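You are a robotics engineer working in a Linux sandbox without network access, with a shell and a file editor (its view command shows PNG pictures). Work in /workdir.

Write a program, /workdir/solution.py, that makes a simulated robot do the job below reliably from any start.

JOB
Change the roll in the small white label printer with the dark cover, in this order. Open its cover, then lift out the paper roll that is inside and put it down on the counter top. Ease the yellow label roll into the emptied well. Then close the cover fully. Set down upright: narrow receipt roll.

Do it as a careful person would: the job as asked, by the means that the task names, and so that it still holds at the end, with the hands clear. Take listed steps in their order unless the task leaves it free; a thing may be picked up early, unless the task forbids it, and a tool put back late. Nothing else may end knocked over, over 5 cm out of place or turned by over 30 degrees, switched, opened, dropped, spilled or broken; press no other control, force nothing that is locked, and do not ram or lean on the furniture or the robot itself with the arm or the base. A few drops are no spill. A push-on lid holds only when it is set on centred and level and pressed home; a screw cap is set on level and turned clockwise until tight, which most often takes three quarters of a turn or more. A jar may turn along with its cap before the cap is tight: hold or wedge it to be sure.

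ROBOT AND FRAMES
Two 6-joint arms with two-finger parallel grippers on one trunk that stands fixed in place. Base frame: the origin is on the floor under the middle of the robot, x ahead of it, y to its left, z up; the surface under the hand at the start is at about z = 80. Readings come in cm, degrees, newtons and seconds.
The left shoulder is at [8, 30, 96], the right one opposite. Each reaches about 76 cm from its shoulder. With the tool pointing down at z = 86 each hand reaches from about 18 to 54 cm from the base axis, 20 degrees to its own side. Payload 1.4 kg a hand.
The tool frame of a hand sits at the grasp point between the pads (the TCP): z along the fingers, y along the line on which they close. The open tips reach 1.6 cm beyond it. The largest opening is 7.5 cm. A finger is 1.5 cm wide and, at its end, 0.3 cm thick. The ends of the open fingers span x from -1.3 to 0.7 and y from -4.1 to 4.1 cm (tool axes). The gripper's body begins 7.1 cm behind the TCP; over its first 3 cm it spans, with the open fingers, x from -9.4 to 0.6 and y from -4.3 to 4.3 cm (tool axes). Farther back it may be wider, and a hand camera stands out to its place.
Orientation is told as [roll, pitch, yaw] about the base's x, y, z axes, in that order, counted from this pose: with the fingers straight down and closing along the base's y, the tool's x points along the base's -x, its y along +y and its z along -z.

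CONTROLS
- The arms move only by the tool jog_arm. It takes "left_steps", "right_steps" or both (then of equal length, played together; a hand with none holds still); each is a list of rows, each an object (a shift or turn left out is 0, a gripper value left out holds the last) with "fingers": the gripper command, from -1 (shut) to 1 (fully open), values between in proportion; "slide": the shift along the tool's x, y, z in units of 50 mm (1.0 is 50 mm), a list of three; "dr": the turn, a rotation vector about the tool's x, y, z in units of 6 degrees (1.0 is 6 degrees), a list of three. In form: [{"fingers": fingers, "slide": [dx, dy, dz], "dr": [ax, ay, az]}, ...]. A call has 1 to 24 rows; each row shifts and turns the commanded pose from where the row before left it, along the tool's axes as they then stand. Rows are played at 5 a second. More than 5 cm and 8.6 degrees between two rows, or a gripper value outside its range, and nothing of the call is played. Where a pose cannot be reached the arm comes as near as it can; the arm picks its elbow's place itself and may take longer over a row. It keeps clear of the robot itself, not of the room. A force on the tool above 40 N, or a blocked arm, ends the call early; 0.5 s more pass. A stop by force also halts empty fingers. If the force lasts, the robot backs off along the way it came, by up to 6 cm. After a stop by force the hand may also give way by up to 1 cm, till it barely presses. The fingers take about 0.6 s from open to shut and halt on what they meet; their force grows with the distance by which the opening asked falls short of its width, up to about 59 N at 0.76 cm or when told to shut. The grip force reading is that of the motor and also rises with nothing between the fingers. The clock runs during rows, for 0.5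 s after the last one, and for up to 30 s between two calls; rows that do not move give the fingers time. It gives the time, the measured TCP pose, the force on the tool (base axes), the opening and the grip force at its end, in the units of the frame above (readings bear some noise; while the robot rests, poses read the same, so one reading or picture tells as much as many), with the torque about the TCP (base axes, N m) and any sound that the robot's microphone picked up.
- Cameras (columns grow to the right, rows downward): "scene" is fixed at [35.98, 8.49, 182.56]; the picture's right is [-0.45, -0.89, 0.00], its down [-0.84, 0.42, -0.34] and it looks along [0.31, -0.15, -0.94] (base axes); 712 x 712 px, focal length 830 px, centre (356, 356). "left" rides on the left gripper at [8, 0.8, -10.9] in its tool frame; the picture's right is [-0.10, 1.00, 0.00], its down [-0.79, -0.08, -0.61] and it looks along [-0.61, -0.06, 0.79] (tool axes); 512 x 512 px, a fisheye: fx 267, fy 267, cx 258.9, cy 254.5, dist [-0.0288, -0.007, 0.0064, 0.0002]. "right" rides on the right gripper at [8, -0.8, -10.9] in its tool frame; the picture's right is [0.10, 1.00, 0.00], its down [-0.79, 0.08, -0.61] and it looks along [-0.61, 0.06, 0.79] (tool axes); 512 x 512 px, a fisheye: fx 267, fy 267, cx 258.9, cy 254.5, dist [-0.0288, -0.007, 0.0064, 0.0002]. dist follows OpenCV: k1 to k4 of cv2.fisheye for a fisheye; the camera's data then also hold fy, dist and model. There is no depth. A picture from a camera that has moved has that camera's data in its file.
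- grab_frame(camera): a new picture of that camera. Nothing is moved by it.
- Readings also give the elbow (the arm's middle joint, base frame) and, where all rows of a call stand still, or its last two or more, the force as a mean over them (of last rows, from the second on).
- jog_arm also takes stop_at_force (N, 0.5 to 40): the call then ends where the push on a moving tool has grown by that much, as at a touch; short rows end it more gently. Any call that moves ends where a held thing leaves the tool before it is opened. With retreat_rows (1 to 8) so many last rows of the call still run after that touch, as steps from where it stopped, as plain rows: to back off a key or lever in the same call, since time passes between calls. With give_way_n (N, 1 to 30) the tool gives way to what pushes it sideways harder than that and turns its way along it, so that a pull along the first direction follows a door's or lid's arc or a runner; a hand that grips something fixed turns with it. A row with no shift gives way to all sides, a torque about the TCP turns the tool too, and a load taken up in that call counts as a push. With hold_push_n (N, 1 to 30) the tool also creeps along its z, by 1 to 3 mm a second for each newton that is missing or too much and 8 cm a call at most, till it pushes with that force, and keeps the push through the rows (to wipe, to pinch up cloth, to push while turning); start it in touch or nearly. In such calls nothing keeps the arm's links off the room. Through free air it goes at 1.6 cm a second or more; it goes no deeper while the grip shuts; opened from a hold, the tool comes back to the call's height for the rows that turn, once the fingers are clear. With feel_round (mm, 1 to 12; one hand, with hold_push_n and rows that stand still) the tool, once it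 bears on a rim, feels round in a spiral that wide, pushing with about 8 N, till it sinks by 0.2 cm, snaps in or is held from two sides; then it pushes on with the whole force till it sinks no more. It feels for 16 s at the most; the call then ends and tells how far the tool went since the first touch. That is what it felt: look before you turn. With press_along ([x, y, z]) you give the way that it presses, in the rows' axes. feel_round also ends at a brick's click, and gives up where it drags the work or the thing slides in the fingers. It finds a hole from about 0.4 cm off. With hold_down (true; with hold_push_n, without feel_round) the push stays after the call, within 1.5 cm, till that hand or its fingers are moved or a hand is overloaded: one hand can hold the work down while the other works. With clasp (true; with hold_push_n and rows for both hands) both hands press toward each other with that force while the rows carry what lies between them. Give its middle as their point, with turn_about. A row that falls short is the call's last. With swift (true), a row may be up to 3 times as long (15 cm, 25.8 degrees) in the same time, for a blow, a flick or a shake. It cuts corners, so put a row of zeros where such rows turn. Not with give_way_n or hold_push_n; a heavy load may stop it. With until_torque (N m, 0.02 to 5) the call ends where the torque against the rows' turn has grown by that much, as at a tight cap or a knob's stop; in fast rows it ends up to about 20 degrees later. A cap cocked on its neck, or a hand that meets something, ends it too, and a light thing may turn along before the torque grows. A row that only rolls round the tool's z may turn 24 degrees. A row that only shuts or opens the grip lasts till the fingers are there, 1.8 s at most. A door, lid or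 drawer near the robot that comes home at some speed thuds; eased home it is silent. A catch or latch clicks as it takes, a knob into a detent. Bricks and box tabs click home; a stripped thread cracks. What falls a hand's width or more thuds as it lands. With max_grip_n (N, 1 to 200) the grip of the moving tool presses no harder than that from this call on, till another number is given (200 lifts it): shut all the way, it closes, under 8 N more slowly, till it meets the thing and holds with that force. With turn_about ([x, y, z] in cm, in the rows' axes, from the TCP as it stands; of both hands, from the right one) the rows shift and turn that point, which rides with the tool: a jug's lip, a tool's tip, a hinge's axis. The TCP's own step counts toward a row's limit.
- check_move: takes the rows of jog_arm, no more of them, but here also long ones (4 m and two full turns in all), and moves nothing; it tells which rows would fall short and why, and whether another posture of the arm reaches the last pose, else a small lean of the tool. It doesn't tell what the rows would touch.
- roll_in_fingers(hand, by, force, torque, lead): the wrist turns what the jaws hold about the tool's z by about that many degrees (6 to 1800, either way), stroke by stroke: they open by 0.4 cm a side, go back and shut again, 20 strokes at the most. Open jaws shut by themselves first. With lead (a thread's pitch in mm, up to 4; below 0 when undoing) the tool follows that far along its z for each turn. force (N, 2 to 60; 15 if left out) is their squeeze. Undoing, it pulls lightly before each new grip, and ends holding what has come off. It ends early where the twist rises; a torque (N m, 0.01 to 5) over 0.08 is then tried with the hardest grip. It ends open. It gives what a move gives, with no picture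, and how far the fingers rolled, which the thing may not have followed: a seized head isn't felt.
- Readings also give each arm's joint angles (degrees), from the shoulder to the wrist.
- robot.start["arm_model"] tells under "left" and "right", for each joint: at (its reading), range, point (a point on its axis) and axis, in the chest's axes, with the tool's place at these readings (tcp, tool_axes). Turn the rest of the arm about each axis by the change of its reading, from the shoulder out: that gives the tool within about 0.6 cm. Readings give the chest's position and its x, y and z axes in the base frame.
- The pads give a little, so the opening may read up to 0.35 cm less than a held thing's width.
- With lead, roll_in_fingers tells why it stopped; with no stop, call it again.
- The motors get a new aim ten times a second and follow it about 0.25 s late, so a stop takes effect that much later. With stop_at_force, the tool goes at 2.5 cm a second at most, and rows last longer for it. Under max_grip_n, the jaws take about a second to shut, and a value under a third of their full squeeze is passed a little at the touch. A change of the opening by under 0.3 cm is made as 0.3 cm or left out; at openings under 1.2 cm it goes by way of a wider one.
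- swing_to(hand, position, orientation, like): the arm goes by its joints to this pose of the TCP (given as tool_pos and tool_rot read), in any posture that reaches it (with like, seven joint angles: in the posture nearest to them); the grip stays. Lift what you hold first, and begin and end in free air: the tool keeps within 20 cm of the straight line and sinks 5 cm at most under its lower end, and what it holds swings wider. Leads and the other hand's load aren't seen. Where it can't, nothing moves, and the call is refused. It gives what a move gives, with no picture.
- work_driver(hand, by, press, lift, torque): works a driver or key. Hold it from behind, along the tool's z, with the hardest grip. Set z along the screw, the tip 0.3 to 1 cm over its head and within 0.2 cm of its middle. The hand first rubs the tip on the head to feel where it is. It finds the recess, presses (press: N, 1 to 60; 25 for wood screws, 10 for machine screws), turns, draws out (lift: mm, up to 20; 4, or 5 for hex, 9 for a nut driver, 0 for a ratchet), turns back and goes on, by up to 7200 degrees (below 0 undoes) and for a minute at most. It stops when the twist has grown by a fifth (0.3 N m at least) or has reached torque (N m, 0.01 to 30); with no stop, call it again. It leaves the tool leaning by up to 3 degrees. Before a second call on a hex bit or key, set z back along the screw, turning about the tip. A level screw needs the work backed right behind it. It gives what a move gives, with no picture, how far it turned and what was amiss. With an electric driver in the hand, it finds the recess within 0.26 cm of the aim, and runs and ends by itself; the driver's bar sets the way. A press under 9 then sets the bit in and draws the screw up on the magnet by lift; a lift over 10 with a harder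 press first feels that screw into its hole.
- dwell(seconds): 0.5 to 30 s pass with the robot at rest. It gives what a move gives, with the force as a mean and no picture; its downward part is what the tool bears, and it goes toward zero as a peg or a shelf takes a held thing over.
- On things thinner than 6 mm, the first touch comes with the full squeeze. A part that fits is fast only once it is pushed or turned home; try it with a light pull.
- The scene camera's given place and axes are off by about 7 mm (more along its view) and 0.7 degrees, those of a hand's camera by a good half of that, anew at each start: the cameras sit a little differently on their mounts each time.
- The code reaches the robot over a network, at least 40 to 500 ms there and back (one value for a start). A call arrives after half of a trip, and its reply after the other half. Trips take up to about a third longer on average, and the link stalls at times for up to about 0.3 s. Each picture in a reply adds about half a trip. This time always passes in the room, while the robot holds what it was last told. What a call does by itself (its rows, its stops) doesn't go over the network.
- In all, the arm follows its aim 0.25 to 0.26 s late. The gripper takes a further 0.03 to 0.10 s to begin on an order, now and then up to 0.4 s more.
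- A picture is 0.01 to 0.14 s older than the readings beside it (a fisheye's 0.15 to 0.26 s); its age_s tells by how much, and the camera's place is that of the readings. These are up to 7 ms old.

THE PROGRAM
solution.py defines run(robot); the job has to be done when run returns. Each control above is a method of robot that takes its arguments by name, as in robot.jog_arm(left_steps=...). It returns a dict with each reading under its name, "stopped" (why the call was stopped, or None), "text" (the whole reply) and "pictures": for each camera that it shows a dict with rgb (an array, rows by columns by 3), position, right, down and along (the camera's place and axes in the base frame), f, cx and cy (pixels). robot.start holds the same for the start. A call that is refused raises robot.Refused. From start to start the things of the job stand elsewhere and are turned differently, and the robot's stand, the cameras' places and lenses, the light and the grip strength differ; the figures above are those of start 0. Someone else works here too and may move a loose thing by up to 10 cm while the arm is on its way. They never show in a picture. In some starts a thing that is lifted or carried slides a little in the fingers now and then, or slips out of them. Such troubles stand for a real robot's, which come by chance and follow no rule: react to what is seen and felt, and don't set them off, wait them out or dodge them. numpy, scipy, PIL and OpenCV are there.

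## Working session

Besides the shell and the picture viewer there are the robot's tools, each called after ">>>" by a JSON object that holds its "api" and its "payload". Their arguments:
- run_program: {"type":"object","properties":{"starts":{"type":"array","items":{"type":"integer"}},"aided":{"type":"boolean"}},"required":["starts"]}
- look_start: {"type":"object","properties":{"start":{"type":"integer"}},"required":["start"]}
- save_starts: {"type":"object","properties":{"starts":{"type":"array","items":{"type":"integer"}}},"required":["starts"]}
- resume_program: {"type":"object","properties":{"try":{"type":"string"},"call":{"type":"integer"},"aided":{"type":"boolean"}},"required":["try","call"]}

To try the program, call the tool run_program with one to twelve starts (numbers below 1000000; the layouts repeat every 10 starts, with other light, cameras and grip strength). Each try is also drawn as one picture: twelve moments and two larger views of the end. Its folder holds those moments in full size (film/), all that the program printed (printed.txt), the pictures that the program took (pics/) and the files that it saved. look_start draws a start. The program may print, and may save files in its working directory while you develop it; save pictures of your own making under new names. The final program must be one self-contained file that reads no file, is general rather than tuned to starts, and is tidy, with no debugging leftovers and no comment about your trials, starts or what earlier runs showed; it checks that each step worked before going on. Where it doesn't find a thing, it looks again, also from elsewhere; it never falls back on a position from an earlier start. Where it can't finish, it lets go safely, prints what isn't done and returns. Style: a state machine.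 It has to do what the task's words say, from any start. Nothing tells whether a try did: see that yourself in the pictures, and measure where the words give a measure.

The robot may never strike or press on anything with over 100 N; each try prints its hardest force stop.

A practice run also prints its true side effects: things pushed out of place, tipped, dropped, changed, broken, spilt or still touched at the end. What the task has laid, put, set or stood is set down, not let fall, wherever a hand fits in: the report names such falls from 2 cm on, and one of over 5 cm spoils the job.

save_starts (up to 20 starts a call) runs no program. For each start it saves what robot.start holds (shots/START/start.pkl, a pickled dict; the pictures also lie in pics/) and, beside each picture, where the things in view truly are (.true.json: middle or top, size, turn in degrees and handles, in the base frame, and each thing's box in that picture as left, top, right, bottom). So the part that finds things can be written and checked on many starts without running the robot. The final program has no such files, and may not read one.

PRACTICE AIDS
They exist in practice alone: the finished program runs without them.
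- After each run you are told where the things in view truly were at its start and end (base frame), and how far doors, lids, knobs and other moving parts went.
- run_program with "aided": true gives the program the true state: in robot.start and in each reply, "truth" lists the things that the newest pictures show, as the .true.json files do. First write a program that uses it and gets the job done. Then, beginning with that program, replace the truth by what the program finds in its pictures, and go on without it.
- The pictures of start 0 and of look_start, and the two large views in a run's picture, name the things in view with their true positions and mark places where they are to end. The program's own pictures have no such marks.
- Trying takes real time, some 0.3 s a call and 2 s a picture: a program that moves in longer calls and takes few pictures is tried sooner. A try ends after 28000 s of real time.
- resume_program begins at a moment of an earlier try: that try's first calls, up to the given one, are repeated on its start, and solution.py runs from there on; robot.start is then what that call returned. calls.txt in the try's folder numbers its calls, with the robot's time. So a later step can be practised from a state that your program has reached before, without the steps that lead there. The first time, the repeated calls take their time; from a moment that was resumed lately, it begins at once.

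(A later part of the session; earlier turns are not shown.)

View /tmp/m0.png

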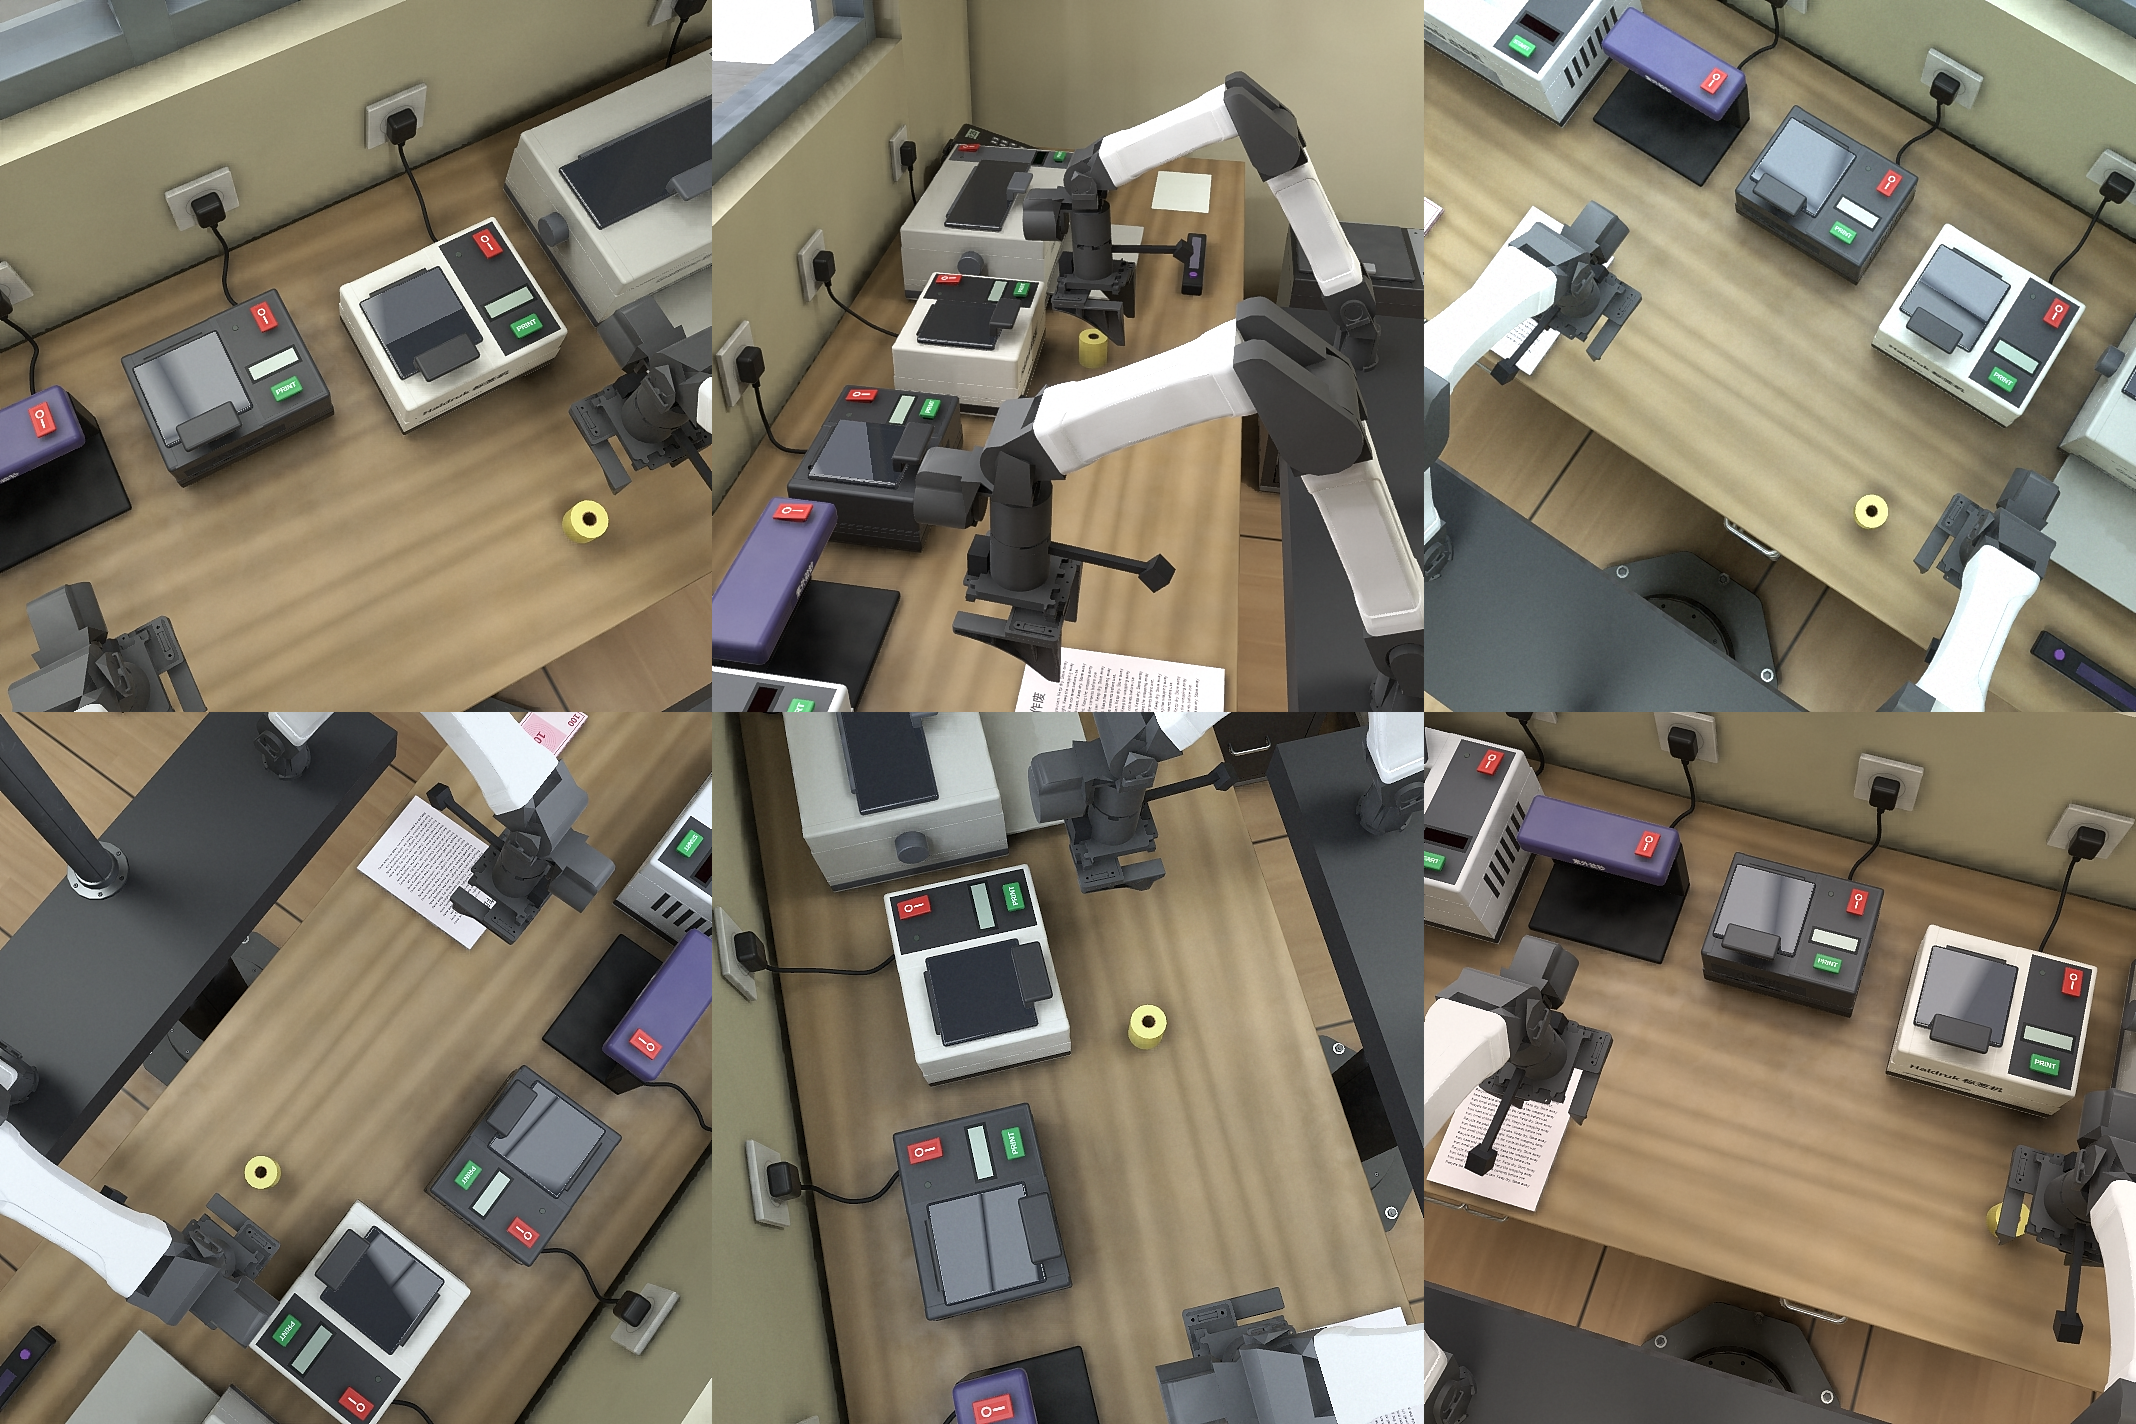

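View /tmp/m1.png

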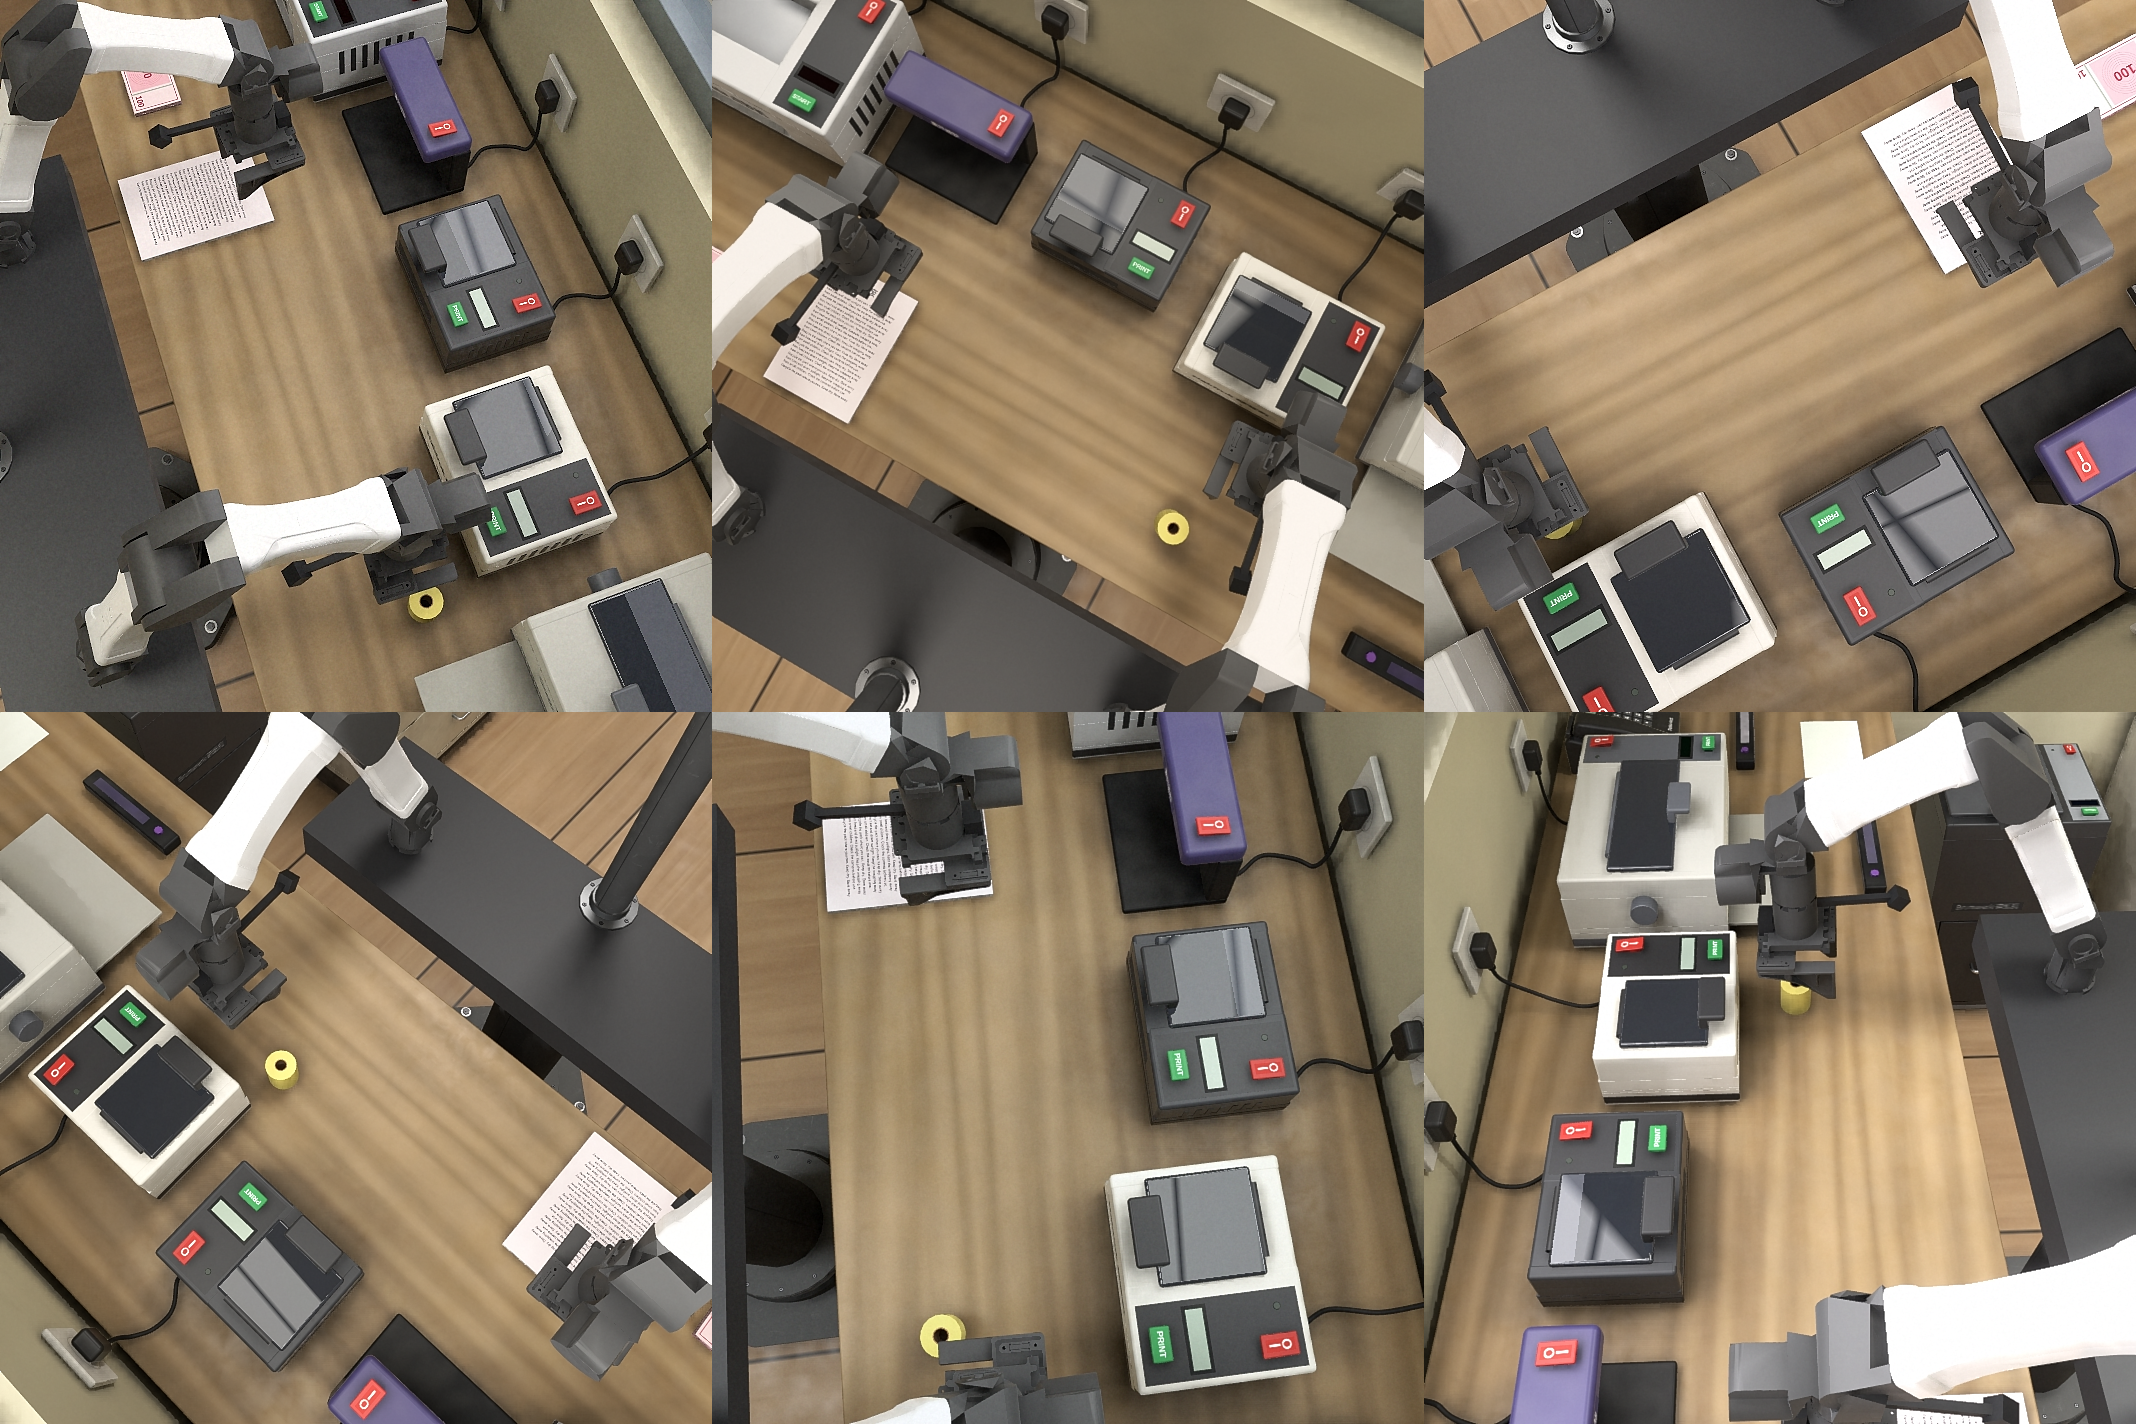

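```bash
cd /workdir; python3 -c "
from PIL import Image
import json
im=Image.new('RGB',(600*3,600*2))
for i,s in enumerate([0,1,11,12,14,15]):
    d=json.load(open(f'shots/{s}/pics/000_scene.true.json'))
    b=[t for t in d['things'] if t['name']=='label printer lid'][0]['box']
    cx,cy=(b[0]+b[2])//2,(b[1]+b[3])//2
    r=100 if s not in(1,11) else 75
    im.paste(Image.open(f'shots/{s}/pics/000_scene.png').crop((cx-r,cy-r,cx+r,cy+r)).resize((600,600),Image.LANCZOS).point(lambda v:255*(v/255)**0.7),(600*(i%3),600*(i//3)))
im.save('/tmp/z.png')
"
```

```text
(no output)
```

View /tmp/z.png

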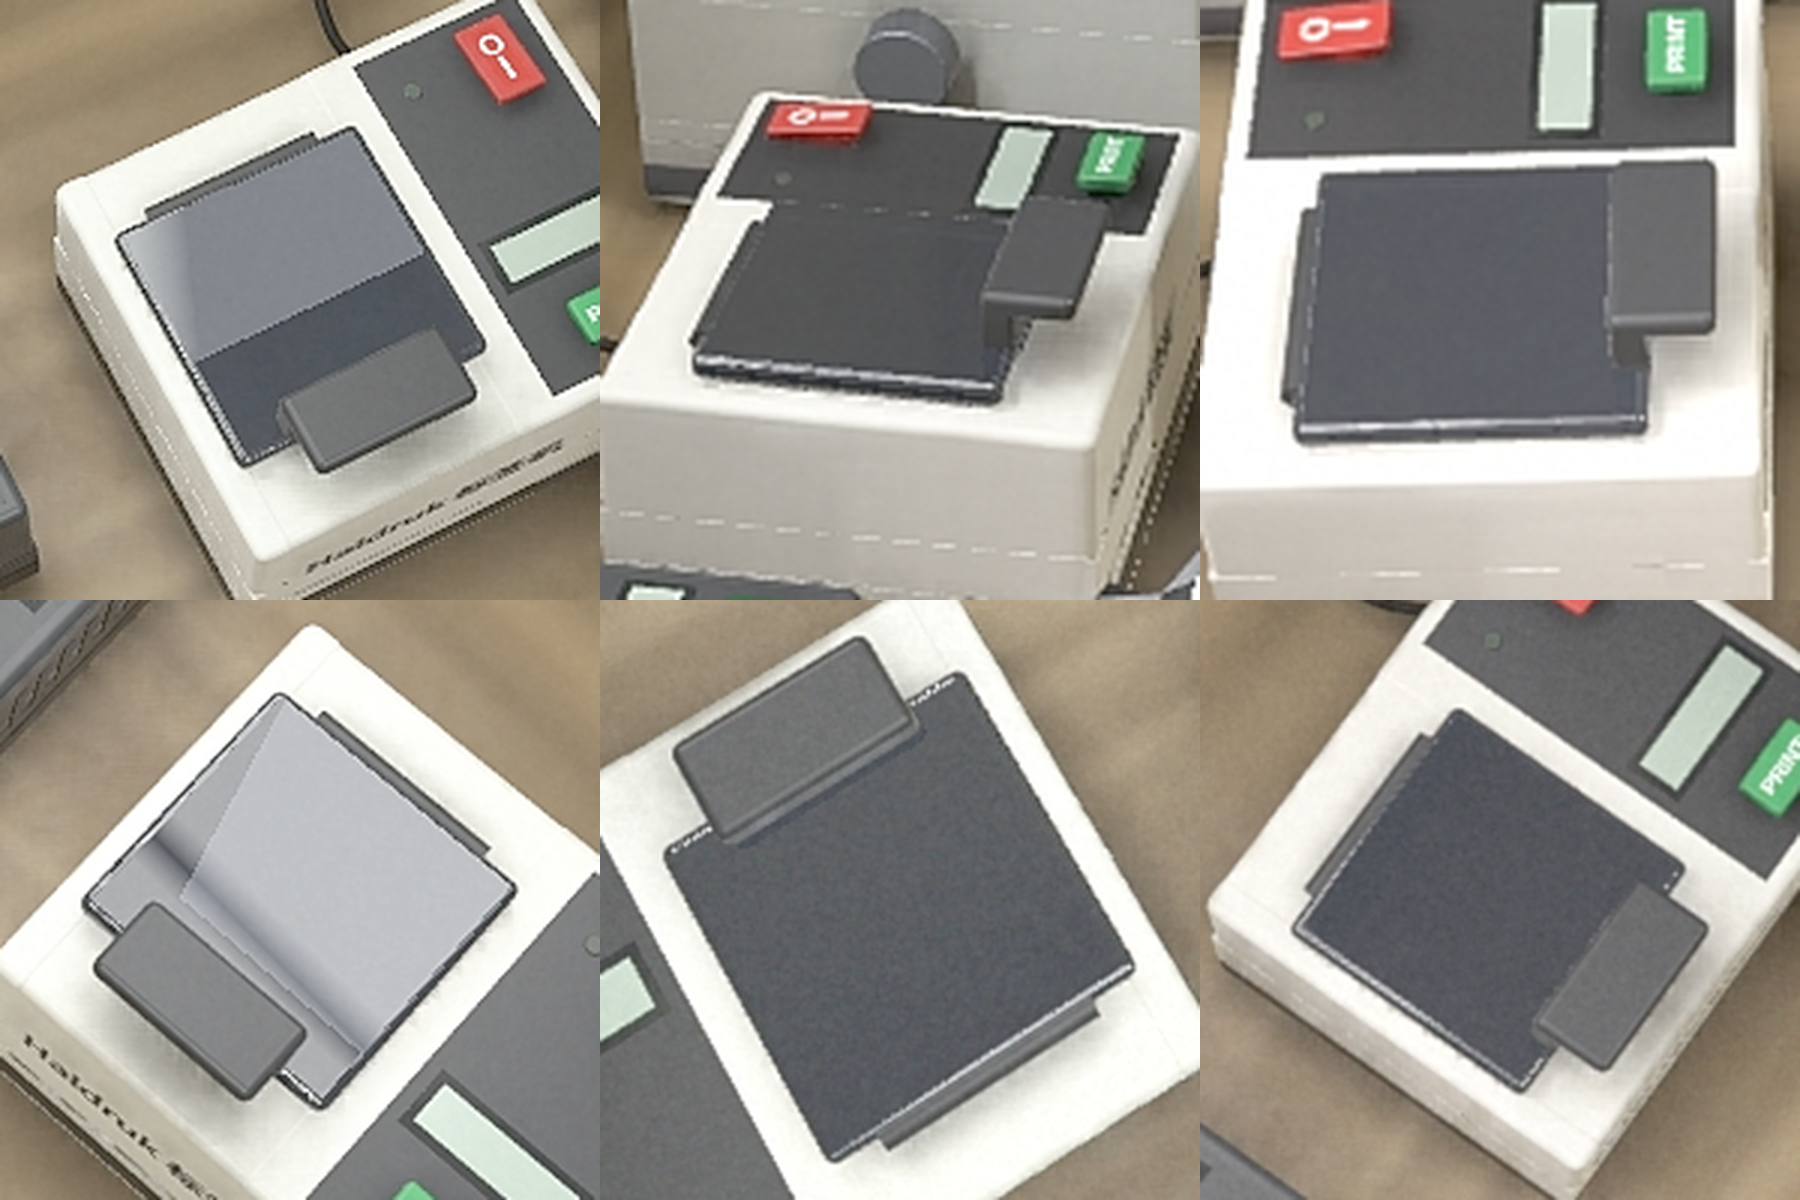

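```bash
mkdir -p /workdir/dev; cd /workdir/dev; cat > common.py <<'E'
import numpy as np, pickle, json, cv2
from scipy.spatial.transform import Rotation as Rot
def load(s):
    st=pickle.load(open(f'/workdir/shots/{s}/start.pkl','rb'))
    tr={t['name']:t for t in json.load(open(f'/workdir/shots/{s}/pics/000_scene.true.json'))['things']}
    return st,tr
def ortho(p,z,cx,cy,half=14,res=0.04):
    n=int(2*half/res)
    g=(np.arange(n)-n/2+.5)*res
    X=cx-g[:,None]+0*g[None,:]; Y=cy-g[None,:]+0*g[:,None]
    P=np.stack([X,Y,np.full_like(X,z)],-1)-p['position']
    u=p['cx']+p['f']*(P@p['right'])/(P@p['along']); v=p['cy']+p['f']*(P@p['down'])/(P@p['along'])
    return cv2.remap(p['rgb'],u.astype('f4')-.5,v.astype('f4')-.5,cv2.INTER_CUBIC)
E
python3 - <<'E'
from common import *
from PIL import Image
ims=[]
for s,z in [(14,91),(14,94.5),(12,91),(12,94.5)]:
    st,tr=load(s); c=tr['label printer']['centre']
    im=ortho(st['pictures']['scene'],z,c[0],c[1]).copy()
    for k in range(0,701,25):
        im[k:k+1,::4]=(255,0,0) if k%125!=100 else (0,0,255); im[::4,k:k+1]=(255,0,0) if k%125!=100 else (0,0,255)
    ims.append(im)
Image.fromarray(np.vstack([np.hstack(ims[:2]),np.hstack(ims[2:])])).save('/tmp/o.png')
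E
cat > kin.py <<'E'
from common import *
from scipy.optimize import least_squares
st,_=load(0)
M=st['arm_model']['right']
def fk(q,M=M,full=False):
    R=np.eye(3);t=np.zeros(3);pts=[]
    for a,a0,p,ax in zip(q,M['at'],M['point'],M['axis']):
        p=np.array(p);ax=np.array(ax)
        pts.append(R@p+t+[0,0,96])
        if not ax.any(): continue
        Ri=Rot.from_rotvec(ax/np.linalg.norm(ax)*np.radians(a-a0)).as_matrix()
        t=t+R@(p-Ri@p);R=R@Ri
    o=R@np.array(M['tcp'])+t+[0,0,96],R@np.array(M['tool_axes']).T
    return (*o,pts) if full else o
R0=np.diag([-1.,1,-1])
def pose(tilt,yaw=0,spin=0):
    return Rot.from_euler('z',yaw,degrees=True).as_matrix()@Rot.from_euler('y',-tilt,degrees=True).as_matrix()@R0@Rot.from_euler('z',spin,degrees=True).as_matrix()
def ik(p,R,M=M,q0=None):
    lo=np.array(M['range'])[:,0]-1e-6;hi=np.array(M['range'])[:,1]+1e-6
    def f(q):
        pp,RR=fk(q,M);return np.r_[pp-p,Rot.from_matrix(RR@R.T).as_rotvec()*20]
    r=least_squares(f,np.clip(q0 if q0 is not None else M['at'],lo+1e-7,hi-1e-7),bounds=(lo,hi))
    return r.x,np.linalg.norm(r.fun)
if __name__=='__main__':
    np.set_printoptions(precision=1,suppress=True)
    for p in [(72,-10.6,89),(67,-15.6,89),(62,-20.6,89),(33,-24,83),(28,-24,83),(38,-23,83),(43,-10,83),(78,-10.6,105),(73,-15.6,105)]:
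        for tilt in (20,30,40,45,50,60,75,90):
            for yaw in (0,15):
                q,e=ik(np.array(p),pose(tilt,yaw))
                print(p,tilt,yaw,q,round(e,2),end='   |   ')
            print()
E
python3 kin.py
```

```text
(72, -10.6, 89) 20 0 [16.8 73.3  0.  17.8 50.7 95.5 14.9] 8.62   |   (72, -10.6, 89) 20 15 [16.4 73.3  0.  17.9 50.1 90.5  1.3] 8.52   |   
(72, -10.6, 89) 30 0 [17.5 72.7  0.  20.  45.  98.3 14. ] 6.09   |   (72, -10.6, 89) 30 15 [16.5 72.6  0.  20.3 44.2 90.7  1.2] 5.9   |   
(72, -10.6, 89) 40 0 [ 18.2  71.8   0.   23.5  38.2 101.2  13. ] 3.64   |   (72, -10.6, 89) 40 15 [16.6 71.2  0.  24.6 37.  91.   1.1] 3.37   |   
(72, -10.6, 89) 45 0 [ 18.6  71.2   0.   25.7  34.3 102.6  12.5] 2.46   |   (72, -10.6, 89) 45 15 [16.6 70.1  0.  27.7 32.5 91.1  1. ] 2.17   |   
(72, -10.6, 89) 50 0 [ 19.1  70.6   0.   28.   30.1 104.2  12. ] 1.31   |   (72, -10.6, 89) 50 15 [16.6 68.8  0.  31.5 27.4 91.2  1. ] 1.06   |   
(72, -10.6, 89) 60 0 [ 19.8  63.9   0.   46.1  11.5 107.1  10.2] 0.08   |   (72, -10.6, 89) 60 15 [16.7 61.5  0.  50.8  7.6 91.5  0.8] 0.03   |   
(72, -10.6, 89) 75 0 [ 20.8  58.4   0.   69.4 -21.8 110.1   5.6] 0.0   |   (72, -10.6, 89) 75 15 [ 16.8  56.6   0.   73.1 -24.7  91.7   0.5] 0.0   |   
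(72, -10.6, 89) 90 0 [ 21.5  62.1   0.   78.  -50.1 111.5  -0. ] 0.0   |   (72, -10.6, 89) 90 15 [ 16.8  60.4   0.   81.6 -52.   91.8  -0. ] 0.0   |   
(67, -15.6, 89) 20 0 [13.6 69.   0.  22.  58.5 94.5 12.4] 4.9   |   (67, -15.6, 89) 20 15 [13.3 69.   0.  22.1 58.1 89.4 -1.6] 4.84   |   
(67, -15.6, 89) 30 0 [14.3 65.9  0.  28.8 50.4 97.  12. ] 2.47   |   (67, -15.6, 89) 30 15 [13.2 65.6  0.  29.5 49.6 89.1 -1.5] 2.36   |   
(67, -15.6, 89) 40 0 [15.  60.6  0.  40.7 38.5 99.5 11.5] 0.49   |   (67, -15.6, 89) 40 15 [13.1 59.   0.  44.  35.7 88.8 -1.5] 0.53   |   
(67, -15.6, 89) 45 0 [ 15.4  56.1   0.   51.2  28.6 100.8  11. ] 0.05   |   (67, -15.6, 89) 45 15 [13.  54.7  0.  54.  26.1 88.6 -1.4] 0.08   |   
(67, -15.6, 89) 50 0 [ 15.7  51.6   0.   62.5  17.1 102.   10.3] 0.0   |   (67, -15.6, 89) 50 15 [13.  50.5  0.  64.6 14.9 88.4 -1.3] 0.0   |   
(67, -15.6, 89) 60 0 [ 16.4  46.3   0.   79.1  -4.3 104.2   8.4] 0.0   |   (67, -15.6, 89) 60 15 [12.9 45.4  0.  81.  -6.4 88.2 -1.1] 0.0   |   
(67, -15.6, 89) 75 0 [ 17.4  45.5   0.   94.6 -34.4 106.8   4.6] 0.0   |   (67, -15.6, 89) 75 15 [ 12.7  44.7   0.   96.4 -36.1  87.8  -0.6] 0.0   |   
(67, -15.6, 89) 90 0 [ 18.   51.6   0.  101.1 -62.7 108.   -0. ] 0.0   |   (67, -15.6, 89) 90 15 [ 12.7  50.7   0.  103.  -63.7  87.7  -0. ] 0.0   |   
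(62, -20.6, 89) 20 0 [ 9.8 63.1  0.  30.3 63.3 93.3  9.1] 1.57   |   (62, -20.6, 89) 20 15 [ 9.4 63.   0.  30.6 63.  88.1 -5.2] 1.56   |   
(62, -20.6, 89) 30 0 [10.3 54.   0.  48.7 47.6 95.2  9. ] 0.07   |   (62, -20.6, 89) 30 15 [ 9.1 53.8  0.  49.1 47.1 87.  -5.1] 0.06   |   
(62, -20.6, 89) 40 0 [10.9 43.4  0.  71.6 25.5 97.   8.4] 0.0   |   (62, -20.6, 89) 40 15 [ 8.7 43.1  0.  72.1 24.9 86.  -4.8] 0.0   |   
(62, -20.6, 89) 45 0 [11.2 39.8  0.  80.4 15.4 97.9  8. ] 0.0   |   (62, -20.6, 89) 45 15 [ 8.5 39.5  0.  80.9 14.7 85.5 -4.6] 0.0   |   
(62, -20.6, 89) 50 0 [11.5 37.1  0.  88.   5.5 98.8  7.5] 0.0   |   (62, -20.6, 89) 50 15 [ 8.4 36.8  0.  88.6  4.8 84.9 -4.3] 0.0   |   
(62, -20.6, 89) 60 0 [ 12.1  34.1   0.  100.6 -14.2 100.5   6.1] 0.0   |   (62, -20.6, 89) 60 15 [  8.   33.8   0.  101.2 -14.8  84.   -3.5] 0.0   |   
(62, -20.6, 89) 75 0 [ 12.9  35.5   0.  113.8 -43.9 102.5   3.4] 0.0   |   (62, -20.6, 89) 75 15 [  7.6  35.2   0.  114.3 -44.4  82.9  -1.9] 0.0   |   
(62, -20.6, 89) 90 0 [ 13.4  43.7   0.  119.5 -73.1 103.4  -0. ] 0.0   |   (62, -20.6, 89) 90 15 [  7.3  43.4   0.  120.1 -73.5  82.3  -0. ] 0.0   |   
(33, -24, 83) 20 0 [ 13.3   3.4   0.  137.5  19.6  94.5  12.5] 0.0   |   (33, -24, 83) 20 15 [ 12.4   3.3   0.  137.8  19.   89.1  -2.5] 0.0   |   
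(33, -24, 83) 30 0 [ 14.9  -3.4   0.  147.4   6.9  97.4  13. ] 0.0   |   (33, -24, 83) 30 15 [ 12.1  -3.8   0.  147.9   5.9  88.5  -2.6] 0.0   |   
(33, -24, 83) 40 0 [ 17.   -8.6   0.  157.2  -7.3 100.8  13.2] 0.0   |   (33, -24, 83) 40 15 [ 11.6  -9.3   0.  158.   -8.6  87.9  -2.6] 0.0   |   
(33, -24, 83) 45 0 [ 18.1 -10.2   0.  161.9 -15.3 102.7  13. ] 0.0   |   (33, -24, 83) 45 15 [ 11.4 -10.9   0.  162.9 -16.9  87.5  -2.5] 0.0   |   
(33, -24, 83) 50 0 [ 19.4 -10.5   0.  166.6 -24.5 104.7  12.7] 0.0   |   (33, -24, 83) 50 15 [ 11.2 -11.4   0.  167.8 -26.4  87.1  -2.5] 0.0   |   
(33, -24, 83) 60 0 [ 22.1  -4.9   0.  174.9 -47.6 109.1  11.6] 0.19   |   (33, -24, 83) 60 15 [ 10.5  -6.3   0.  175.  -47.3  86.1  -2.3] 0.59   |   
(33, -24, 83) 75 0 [ 29.9  21.9   0.  175.  -84.3 121.9  10.2] 3.32   |   (33, -24, 83) 75 15 [  8.4  16.9   0.  175.  -80.1  82.7  -2.2] 4.2   |   
(33, -24, 83) 90 0 [ 36.7  21.5   0.  175.  -88.  132.7  10.3] 6.47   |   (33, -24, 83) 90 15 [  5.3  19.1   0.  175.  -88.   77.8  -2.4] 7.49   |   
(28, -24, 83) 20 0 [ 16.4  -7.3   0.  147.7  20.3  95.5  15.4] 0.0   |   (28, -24, 83) 20 15 [ 15.3  -7.6   0.  148.1  19.5  90.1   0.3] 0.0   |   
(28, -24, 83) 30 0 [ 18.9 -15.6   0.  156.7  10.2  99.3  16.6] 0.0   |   (28, -24, 83) 30 15 [ 15.3 -16.4   0.  157.5   8.9  90.2   0.3] 0.0   |   
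(28, -24, 83) 40 0 [ 22.2 -22.8   0.  165.7  -0.7 104.1  17.4] 0.0   |   (28, -24, 83) 40 15 [ 15.4 -24.5   0.  167.   -2.5  90.3   0.3] 0.0   |   
(28, -24, 83) 45 0 [ 24.2 -25.8   0.  170.2  -6.8 106.9  17.6] 0.0   |   (28, -24, 83) 45 15 [ 15.4 -28.1   0.  171.7  -8.7  90.3   0.3] 0.0   |   
(28, -24, 83) 50 0 [ 26.4 -27.8   0.  174.6 -13.6 109.9  17.7] 0.02   |   (28, -24, 83) 50 15 [ 15.5 -30.4   0.  175.  -13.6  90.4   0.3] 0.43   |   
(28, -24, 83) 60 0 [ 33.3 -26.2   0.  175.  -18.3 119.3  20.5] 2.34   |   (28, -24, 83) 60 15 [ 15.6 -32.3   0.  175.  -15.8  90.6   0.4] 3.12   |   
(28, -24, 83) 75 0 [ 52.5  -8.8   0.  175.  -33.8 145.6  31.7] 5.56   |   (28, -24, 83) 75 15 [ 16.  -34.7   0.  175.  -19.4  91.1   0.5] 7.16   |   
(28, -24, 83) 90 0 [ 84.4  23.6   0.  175.   -2.9 178.  105.5] 5.33   |   (28, -24, 83) 90 15 [ 18.1 -34.7   0.  175.  -25.4  93.8   1.3] 11.21   |   
(38, -23, 83) 20 0 [ 13.   13.5   0.  125.5  21.5  94.4  12.2] 0.0   |   (38, -23, 83) 20 15 [ 12.2  13.4   0.  125.7  20.9  89.1  -2.6] 0.0   |   
(38, -23, 83) 30 0 [ 14.3   7.3   0.  136.2   7.3  97.1  12.4] 0.0   |   (38, -23, 83) 30 15 [ 11.9   7.    0.  136.7   6.4  88.5  -2.7] 0.0   |   
(38, -23, 83) 40 0 [ 15.8   3.    0.  146.4  -8.3 100.1  12.3] 0.0   |   (38, -23, 83) 40 15 [ 11.6   2.5   0.  147.2  -9.7  87.8  -2.6] 0.0   |   
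(38, -23, 83) 45 0 [ 16.7   1.9   0.  151.3 -17.  101.7  12. ] 0.0   |   (38, -23, 83) 45 15 [ 11.4   1.4   0.  152.2 -18.6  87.5  -2.6] 0.0   |   
(38, -23, 83) 50 0 [ 17.6   1.8   0.  156.1 -26.5 103.4  11.5] 0.0   |   (38, -23, 83) 50 15 [ 11.2   1.3   0.  157.1 -28.3  87.1  -2.4] 0.0   |   
(38, -23, 83) 60 0 [ 19.5   6.3   0.  164.6 -49.4 106.8  10. ] 0.0   |   (38, -23, 83) 60 15 [ 10.8   6.1   0.  165.9 -51.9  86.3  -2.1] 0.0   |   
(38, -23, 83) 75 0 [ 22.4  24.3   0.  171.5 -87.3 111.8   6.9] 0.87   |   (38, -23, 83) 75 15 [ 10.1  22.7   0.  172.6 -87.3  85.2  -1.5] 1.18   |   
(38, -23, 83) 90 0 [ 25.6  21.8   0.  170.9 -88.  117.2   6.1] 5.3   |   (38, -23, 83) 90 15 [  9.4  19.1   0.  172.8 -88.   84.   -1.3] 5.62   |   
(43, -10, 83) 20 0 [29.4 31.8  0.  98.5 32.1 99.7 27.9] 0.0   |   (43, -10, 83) 20 15 [28.9 31.1  0.  99.8 29.7 94.7 13.1] 0.0   |   
(43, -10, 83) 30 0 [ 31.6  26.    0.  110.1  17.7 105.2  28.1] 0.0   |   (43, -10, 83) 30 15 [ 30.   24.7   0.  112.5  13.6  97.4  13.1] 0.0   |   
(43, -10, 83) 40 0 [ 34.   22.1   0.  120.5   2.6 111.1  27.3] 0.0   |   (43, -10, 83) 40 15 [ 31.2  20.4   0.  124.   -3.2 100.3  12.5] 0.0   |   
(43, -10, 83) 45 0 [ 35.2  20.9   0.  125.4  -5.6 114.1  26.5] 0.0   |   (43, -10, 83) 45 15 [ 31.8  19.1   0.  129.3 -12.2 101.8  12.1] 0.0   |   
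(43, -10, 83) 50 0 [ 36.4  20.5   0.  129.9 -14.2 117.1  25.4] 0.0   |   (43, -10, 83) 50 15 [ 32.4  18.6   0.  134.2 -21.5 103.3  11.4] 0.0   |   
(43, -10, 83) 60 0 [ 38.9  22.    0.  138.  -33.3 122.9  22. ] 0.0   |   (43, -10, 83) 60 15 [ 33.7  20.5   0.  142.9 -42.  106.2   9.6] 0.0   |   
(43, -10, 83) 75 0 [ 42.2  32.1   0.  146.  -68.2 130.4  13.2] 0.0   |   (43, -10, 83) 75 15 [ 35.6  32.    0.  151.1 -77.2 109.8   5.5] 0.0   |   
(43, -10, 83) 90 0 [ 44.6  41.2   0.  145.5 -88.  135.8   5.8] 2.32   |   (43, -10, 83) 90 15 [ 37.1  36.6   0.  150.6 -88.  113.2   3.3] 3.31   |   
(78, -10.6, 105) 20 0 [15.4 63.7  0.  15.2 47.5 95.2 13. ] 15.69   |   (78, -10.6, 105) 20 15 [15.1 63.7  0.  15.2 47.2 90.   0.1] 15.62   |   
(78, -10.6, 105) 30 0 [16.  64.   0.  15.8 42.7 97.5 11.4] 13.14   |   (78, -10.6, 105) 30 15 [15.1 63.9  0.  15.9 42.3 90.   0.1] 12.99   |   
(78, -10.6, 105) 40 0 [16.6 64.3  0.  16.7 37.4 99.7  9.9] 10.62   |   (78, -10.6, 105) 40 15 [15.1 64.1  0.  16.9 37.  90.1  0.1] 10.4   |   
(78, -10.6, 105) 45 0 [ 16.9  64.4   0.   17.3  34.5 100.8   9.2] 9.38   |   (78, -10.6, 105) 45 15 [15.1 64.2  0.  17.5 34.1 90.1  0. ] 9.13   |   
(78, -10.6, 105) 50 0 [ 17.2  64.6   0.   18.   31.4 101.8   8.4] 8.16   |   (78, -10.6, 105) 50 15 [15.1 64.3  0.  18.4 31.1 90.1  0. ] 7.88   |   
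(78, -10.6, 105) 60 0 [ 17.8  64.9   0.   20.   24.5 103.9   6.8] 5.8   |   (78, -10.6, 105) 60 15 [15.1 64.3  0.  20.8 24.1 90.1  0. ] 5.45   |   
(78, -10.6, 105) 75 0 [ 18.6  65.3   0.   24.4  11.3 106.8   3.9] 2.54   |   (78, -10.6, 105) 75 15 [15.1 63.6  0.  27.3 10.1 90.1  0. ] 2.18   |   
(78, -10.6, 105) 90 0 [ 19.3  64.6   0.   35.  -10.  109.1  -0.1] 0.28   |   (78, -10.6, 105) 90 15 [ 15.1  61.6   0.   40.5 -12.2  90.1  -0. ] 0.11   |   
(73, -15.6, 105) 20 0 [12.4 60.1  0.  15.9 57.3 94.2 10.7] 12.22   |   (73, -15.6, 105) 20 15 [12.1 60.1  0.  16.  57.  89.  -2.5] 12.17   |   
(73, -15.6, 105) 30 0 [13.  59.8  0.  17.2 52.4 96.2  9.7] 9.59   |   (73, -15.6, 105) 30 15 [11.9 59.8  0.  17.2 52.1 88.5 -2.3] 9.49   |   
(73, -15.6, 105) 40 0 [13.6 59.3  0.  19.2 46.8 98.3  8.8] 7.0   |   (73, -15.6, 105) 40 15 [11.8 59.2  0.  19.4 46.5 88.  -2.1] 6.86   |   
(73, -15.6, 105) 45 0 [13.8 58.8  0.  20.8 43.6 99.3  8.3] 5.72   |   (73, -15.6, 105) 45 15 [11.7 58.6  0.  21.  43.3 87.8 -2. ] 5.56   |   
(73, -15.6, 105) 50 0 [ 14.1  58.2   0.   22.9  40.  100.3   7.8] 4.47   |   (73, -15.6, 105) 50 15 [11.7 57.9  0.  23.2 39.6 87.6 -1.8] 4.29   |   
(73, -15.6, 105) 60 0 [ 14.7  55.8   0.   29.7  30.6 102.3   6.6] 2.14   |   (73, -15.6, 105) 60 15 [11.5 55.1  0.  30.8 29.9 87.1 -1.6] 1.96   |   
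(73, -15.6, 105) 75 0 [ 15.5  48.4   0.   50.9   6.2 104.9   4.1] 0.02   |   (73, -15.6, 105) 75 15 [11.3 46.9  0.  53.6  4.4 86.5 -1. ] 0.02   |   
(73, -15.6, 105) 90 0 [ 16.   44.1   0.   72.3 -26.5 106.   -0. ] 0.0   |   (73, -15.6, 105) 90 15 [ 11.2  43.    0.   74.3 -27.3  86.2  -0. ] 0.0   |   
```

View /tmp/o.png

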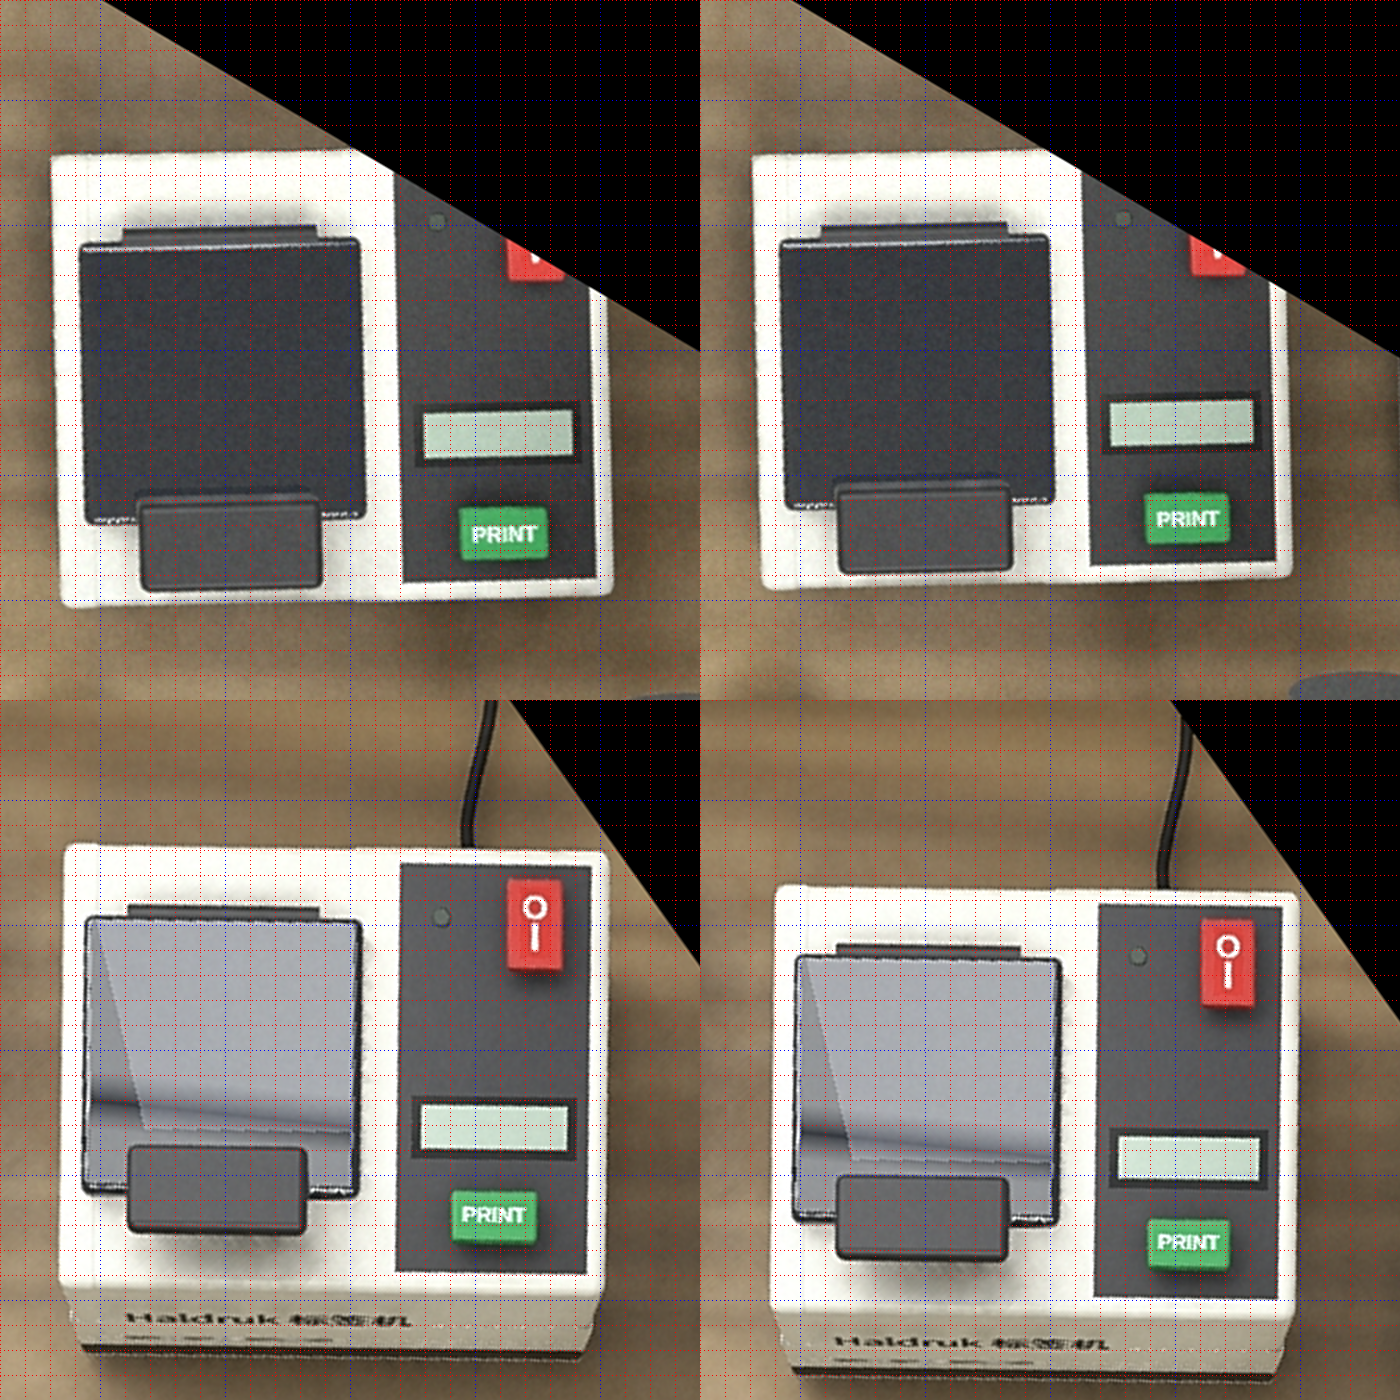

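```bash
cd /workdir/dev; cat > base.py <<'E'
import numpy as np, cv2, pickle, time
from scipy.spatial.transform import Rotation as Rot
np.set_printoptions(precision=2,suppress=True,linewidth=200)
R0=np.diag([-1.,1,-1])
def pose(tilt,yaw=0,spin=0):
    return Rot.from_euler('z',yaw,degrees=True).as_matrix()@Rot.from_euler('y',-tilt,degrees=True).as_matrix()@R0@Rot.from_euler('z',spin,degrees=True).as_matrix()
def rd(r,h='right'):
    return np.array(r[h+'_tool_pos']),Rot.from_euler('xyz',r[h+'_tool_rot'],degrees=True).as_matrix()@R0
def rows_to(p,R,p1,R1,step=2.5,ang=6,fingers=None):
    rv=Rot.from_matrix(R.T@R1).as_rotvec()
    n=int(max(1,np.ceil(np.linalg.norm(p1-p)/step),np.ceil(np.degrees(np.linalg.norm(rv))/ang)))
    out=[]
    for i in range(n):
        Ri=R@Rot.from_rotvec(rv*i/n).as_matrix()
        row={'slide':(Ri.T@(p1-p)/n/5).tolist(),'dr':(np.degrees(rv)/n/6).tolist()}
        if fingers is not None: row['fingers']=fingers
        out.append(row)
    return out
class A:
    def __init__(s,robot):
        s.robot=robot; s.r=robot.start; s.p,s.R=rd(s.r); s.n=0
    def show(s,tag=''):
        p,R=rd(s.r)
        print(tag,'t',s.r['clock'],'cmd',s.p,'meas',p,'d',p-s.p,'drot',np.degrees(Rot.from_matrix(R@s.R.T).as_rotvec()),'F',s.r['right_wrist_force'],'w',s.r['right_gripper_width'],s.r['right_gripper_force'],'stop',s.r['stopped'],'pics',list(s.r.get('pictures',{})))
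    def go(s,p,R=None,step=2.5,ang=6,fingers=None,tag='',**k):
        p=np.array(p,float); R=s.R if R is None else R
        rows=rows_to(s.p,s.R,p,R,step,ang,fingers)
        for i in range(0,len(rows),24):
            s.r=s.robot.jog_arm(right_steps=rows[i:i+24],**k)
        s.p,s.R=p,R; s.show(tag); return s.r
    def snap(s,name,cam='right'):
        r=s.robot.grab_frame(camera=cam)
        pickle.dump(r,open(f'{name}.pkl','wb')); return r
E
cat > e1.py <<'E'
def run(robot):
    a=A(robot)
    T={t['name']:t for t in robot.start['truth']}
    w=np.array(T['label printer']['centre'])+[0,4.4,0]
    r=a.go(a.p); print(r['text']); print(r.keys())
    a.go(a.p); 
    a.go(a.p+[0,0,12])
    a.go(a.p); a.go(a.p)
    a.go([w[0]-16,w[1],104],pose(50)); r=a.snap('v1'); print(r['text']); print(r.keys())
    a.go(a.p); a.go(a.p)
    a.go([w[0]-8,w[1],106],pose(50)); a.snap('v2')
    a.go([w[0]-14,w[1],96],pose(70)); a.snap('v3')
    a.go([w[0]-14,w[1],96],pose(80,0,90)); a.snap('v4'); a.snap('s4','scene')
    a.go([w[0]-14,w[1],96],pose(80,0,90),fingers=-1);a.go(a.p); a.snap('v5'); a.snap('s5','scene')
E
cat base.py e1.py > ../solution.py
```

```text
(no output)
```

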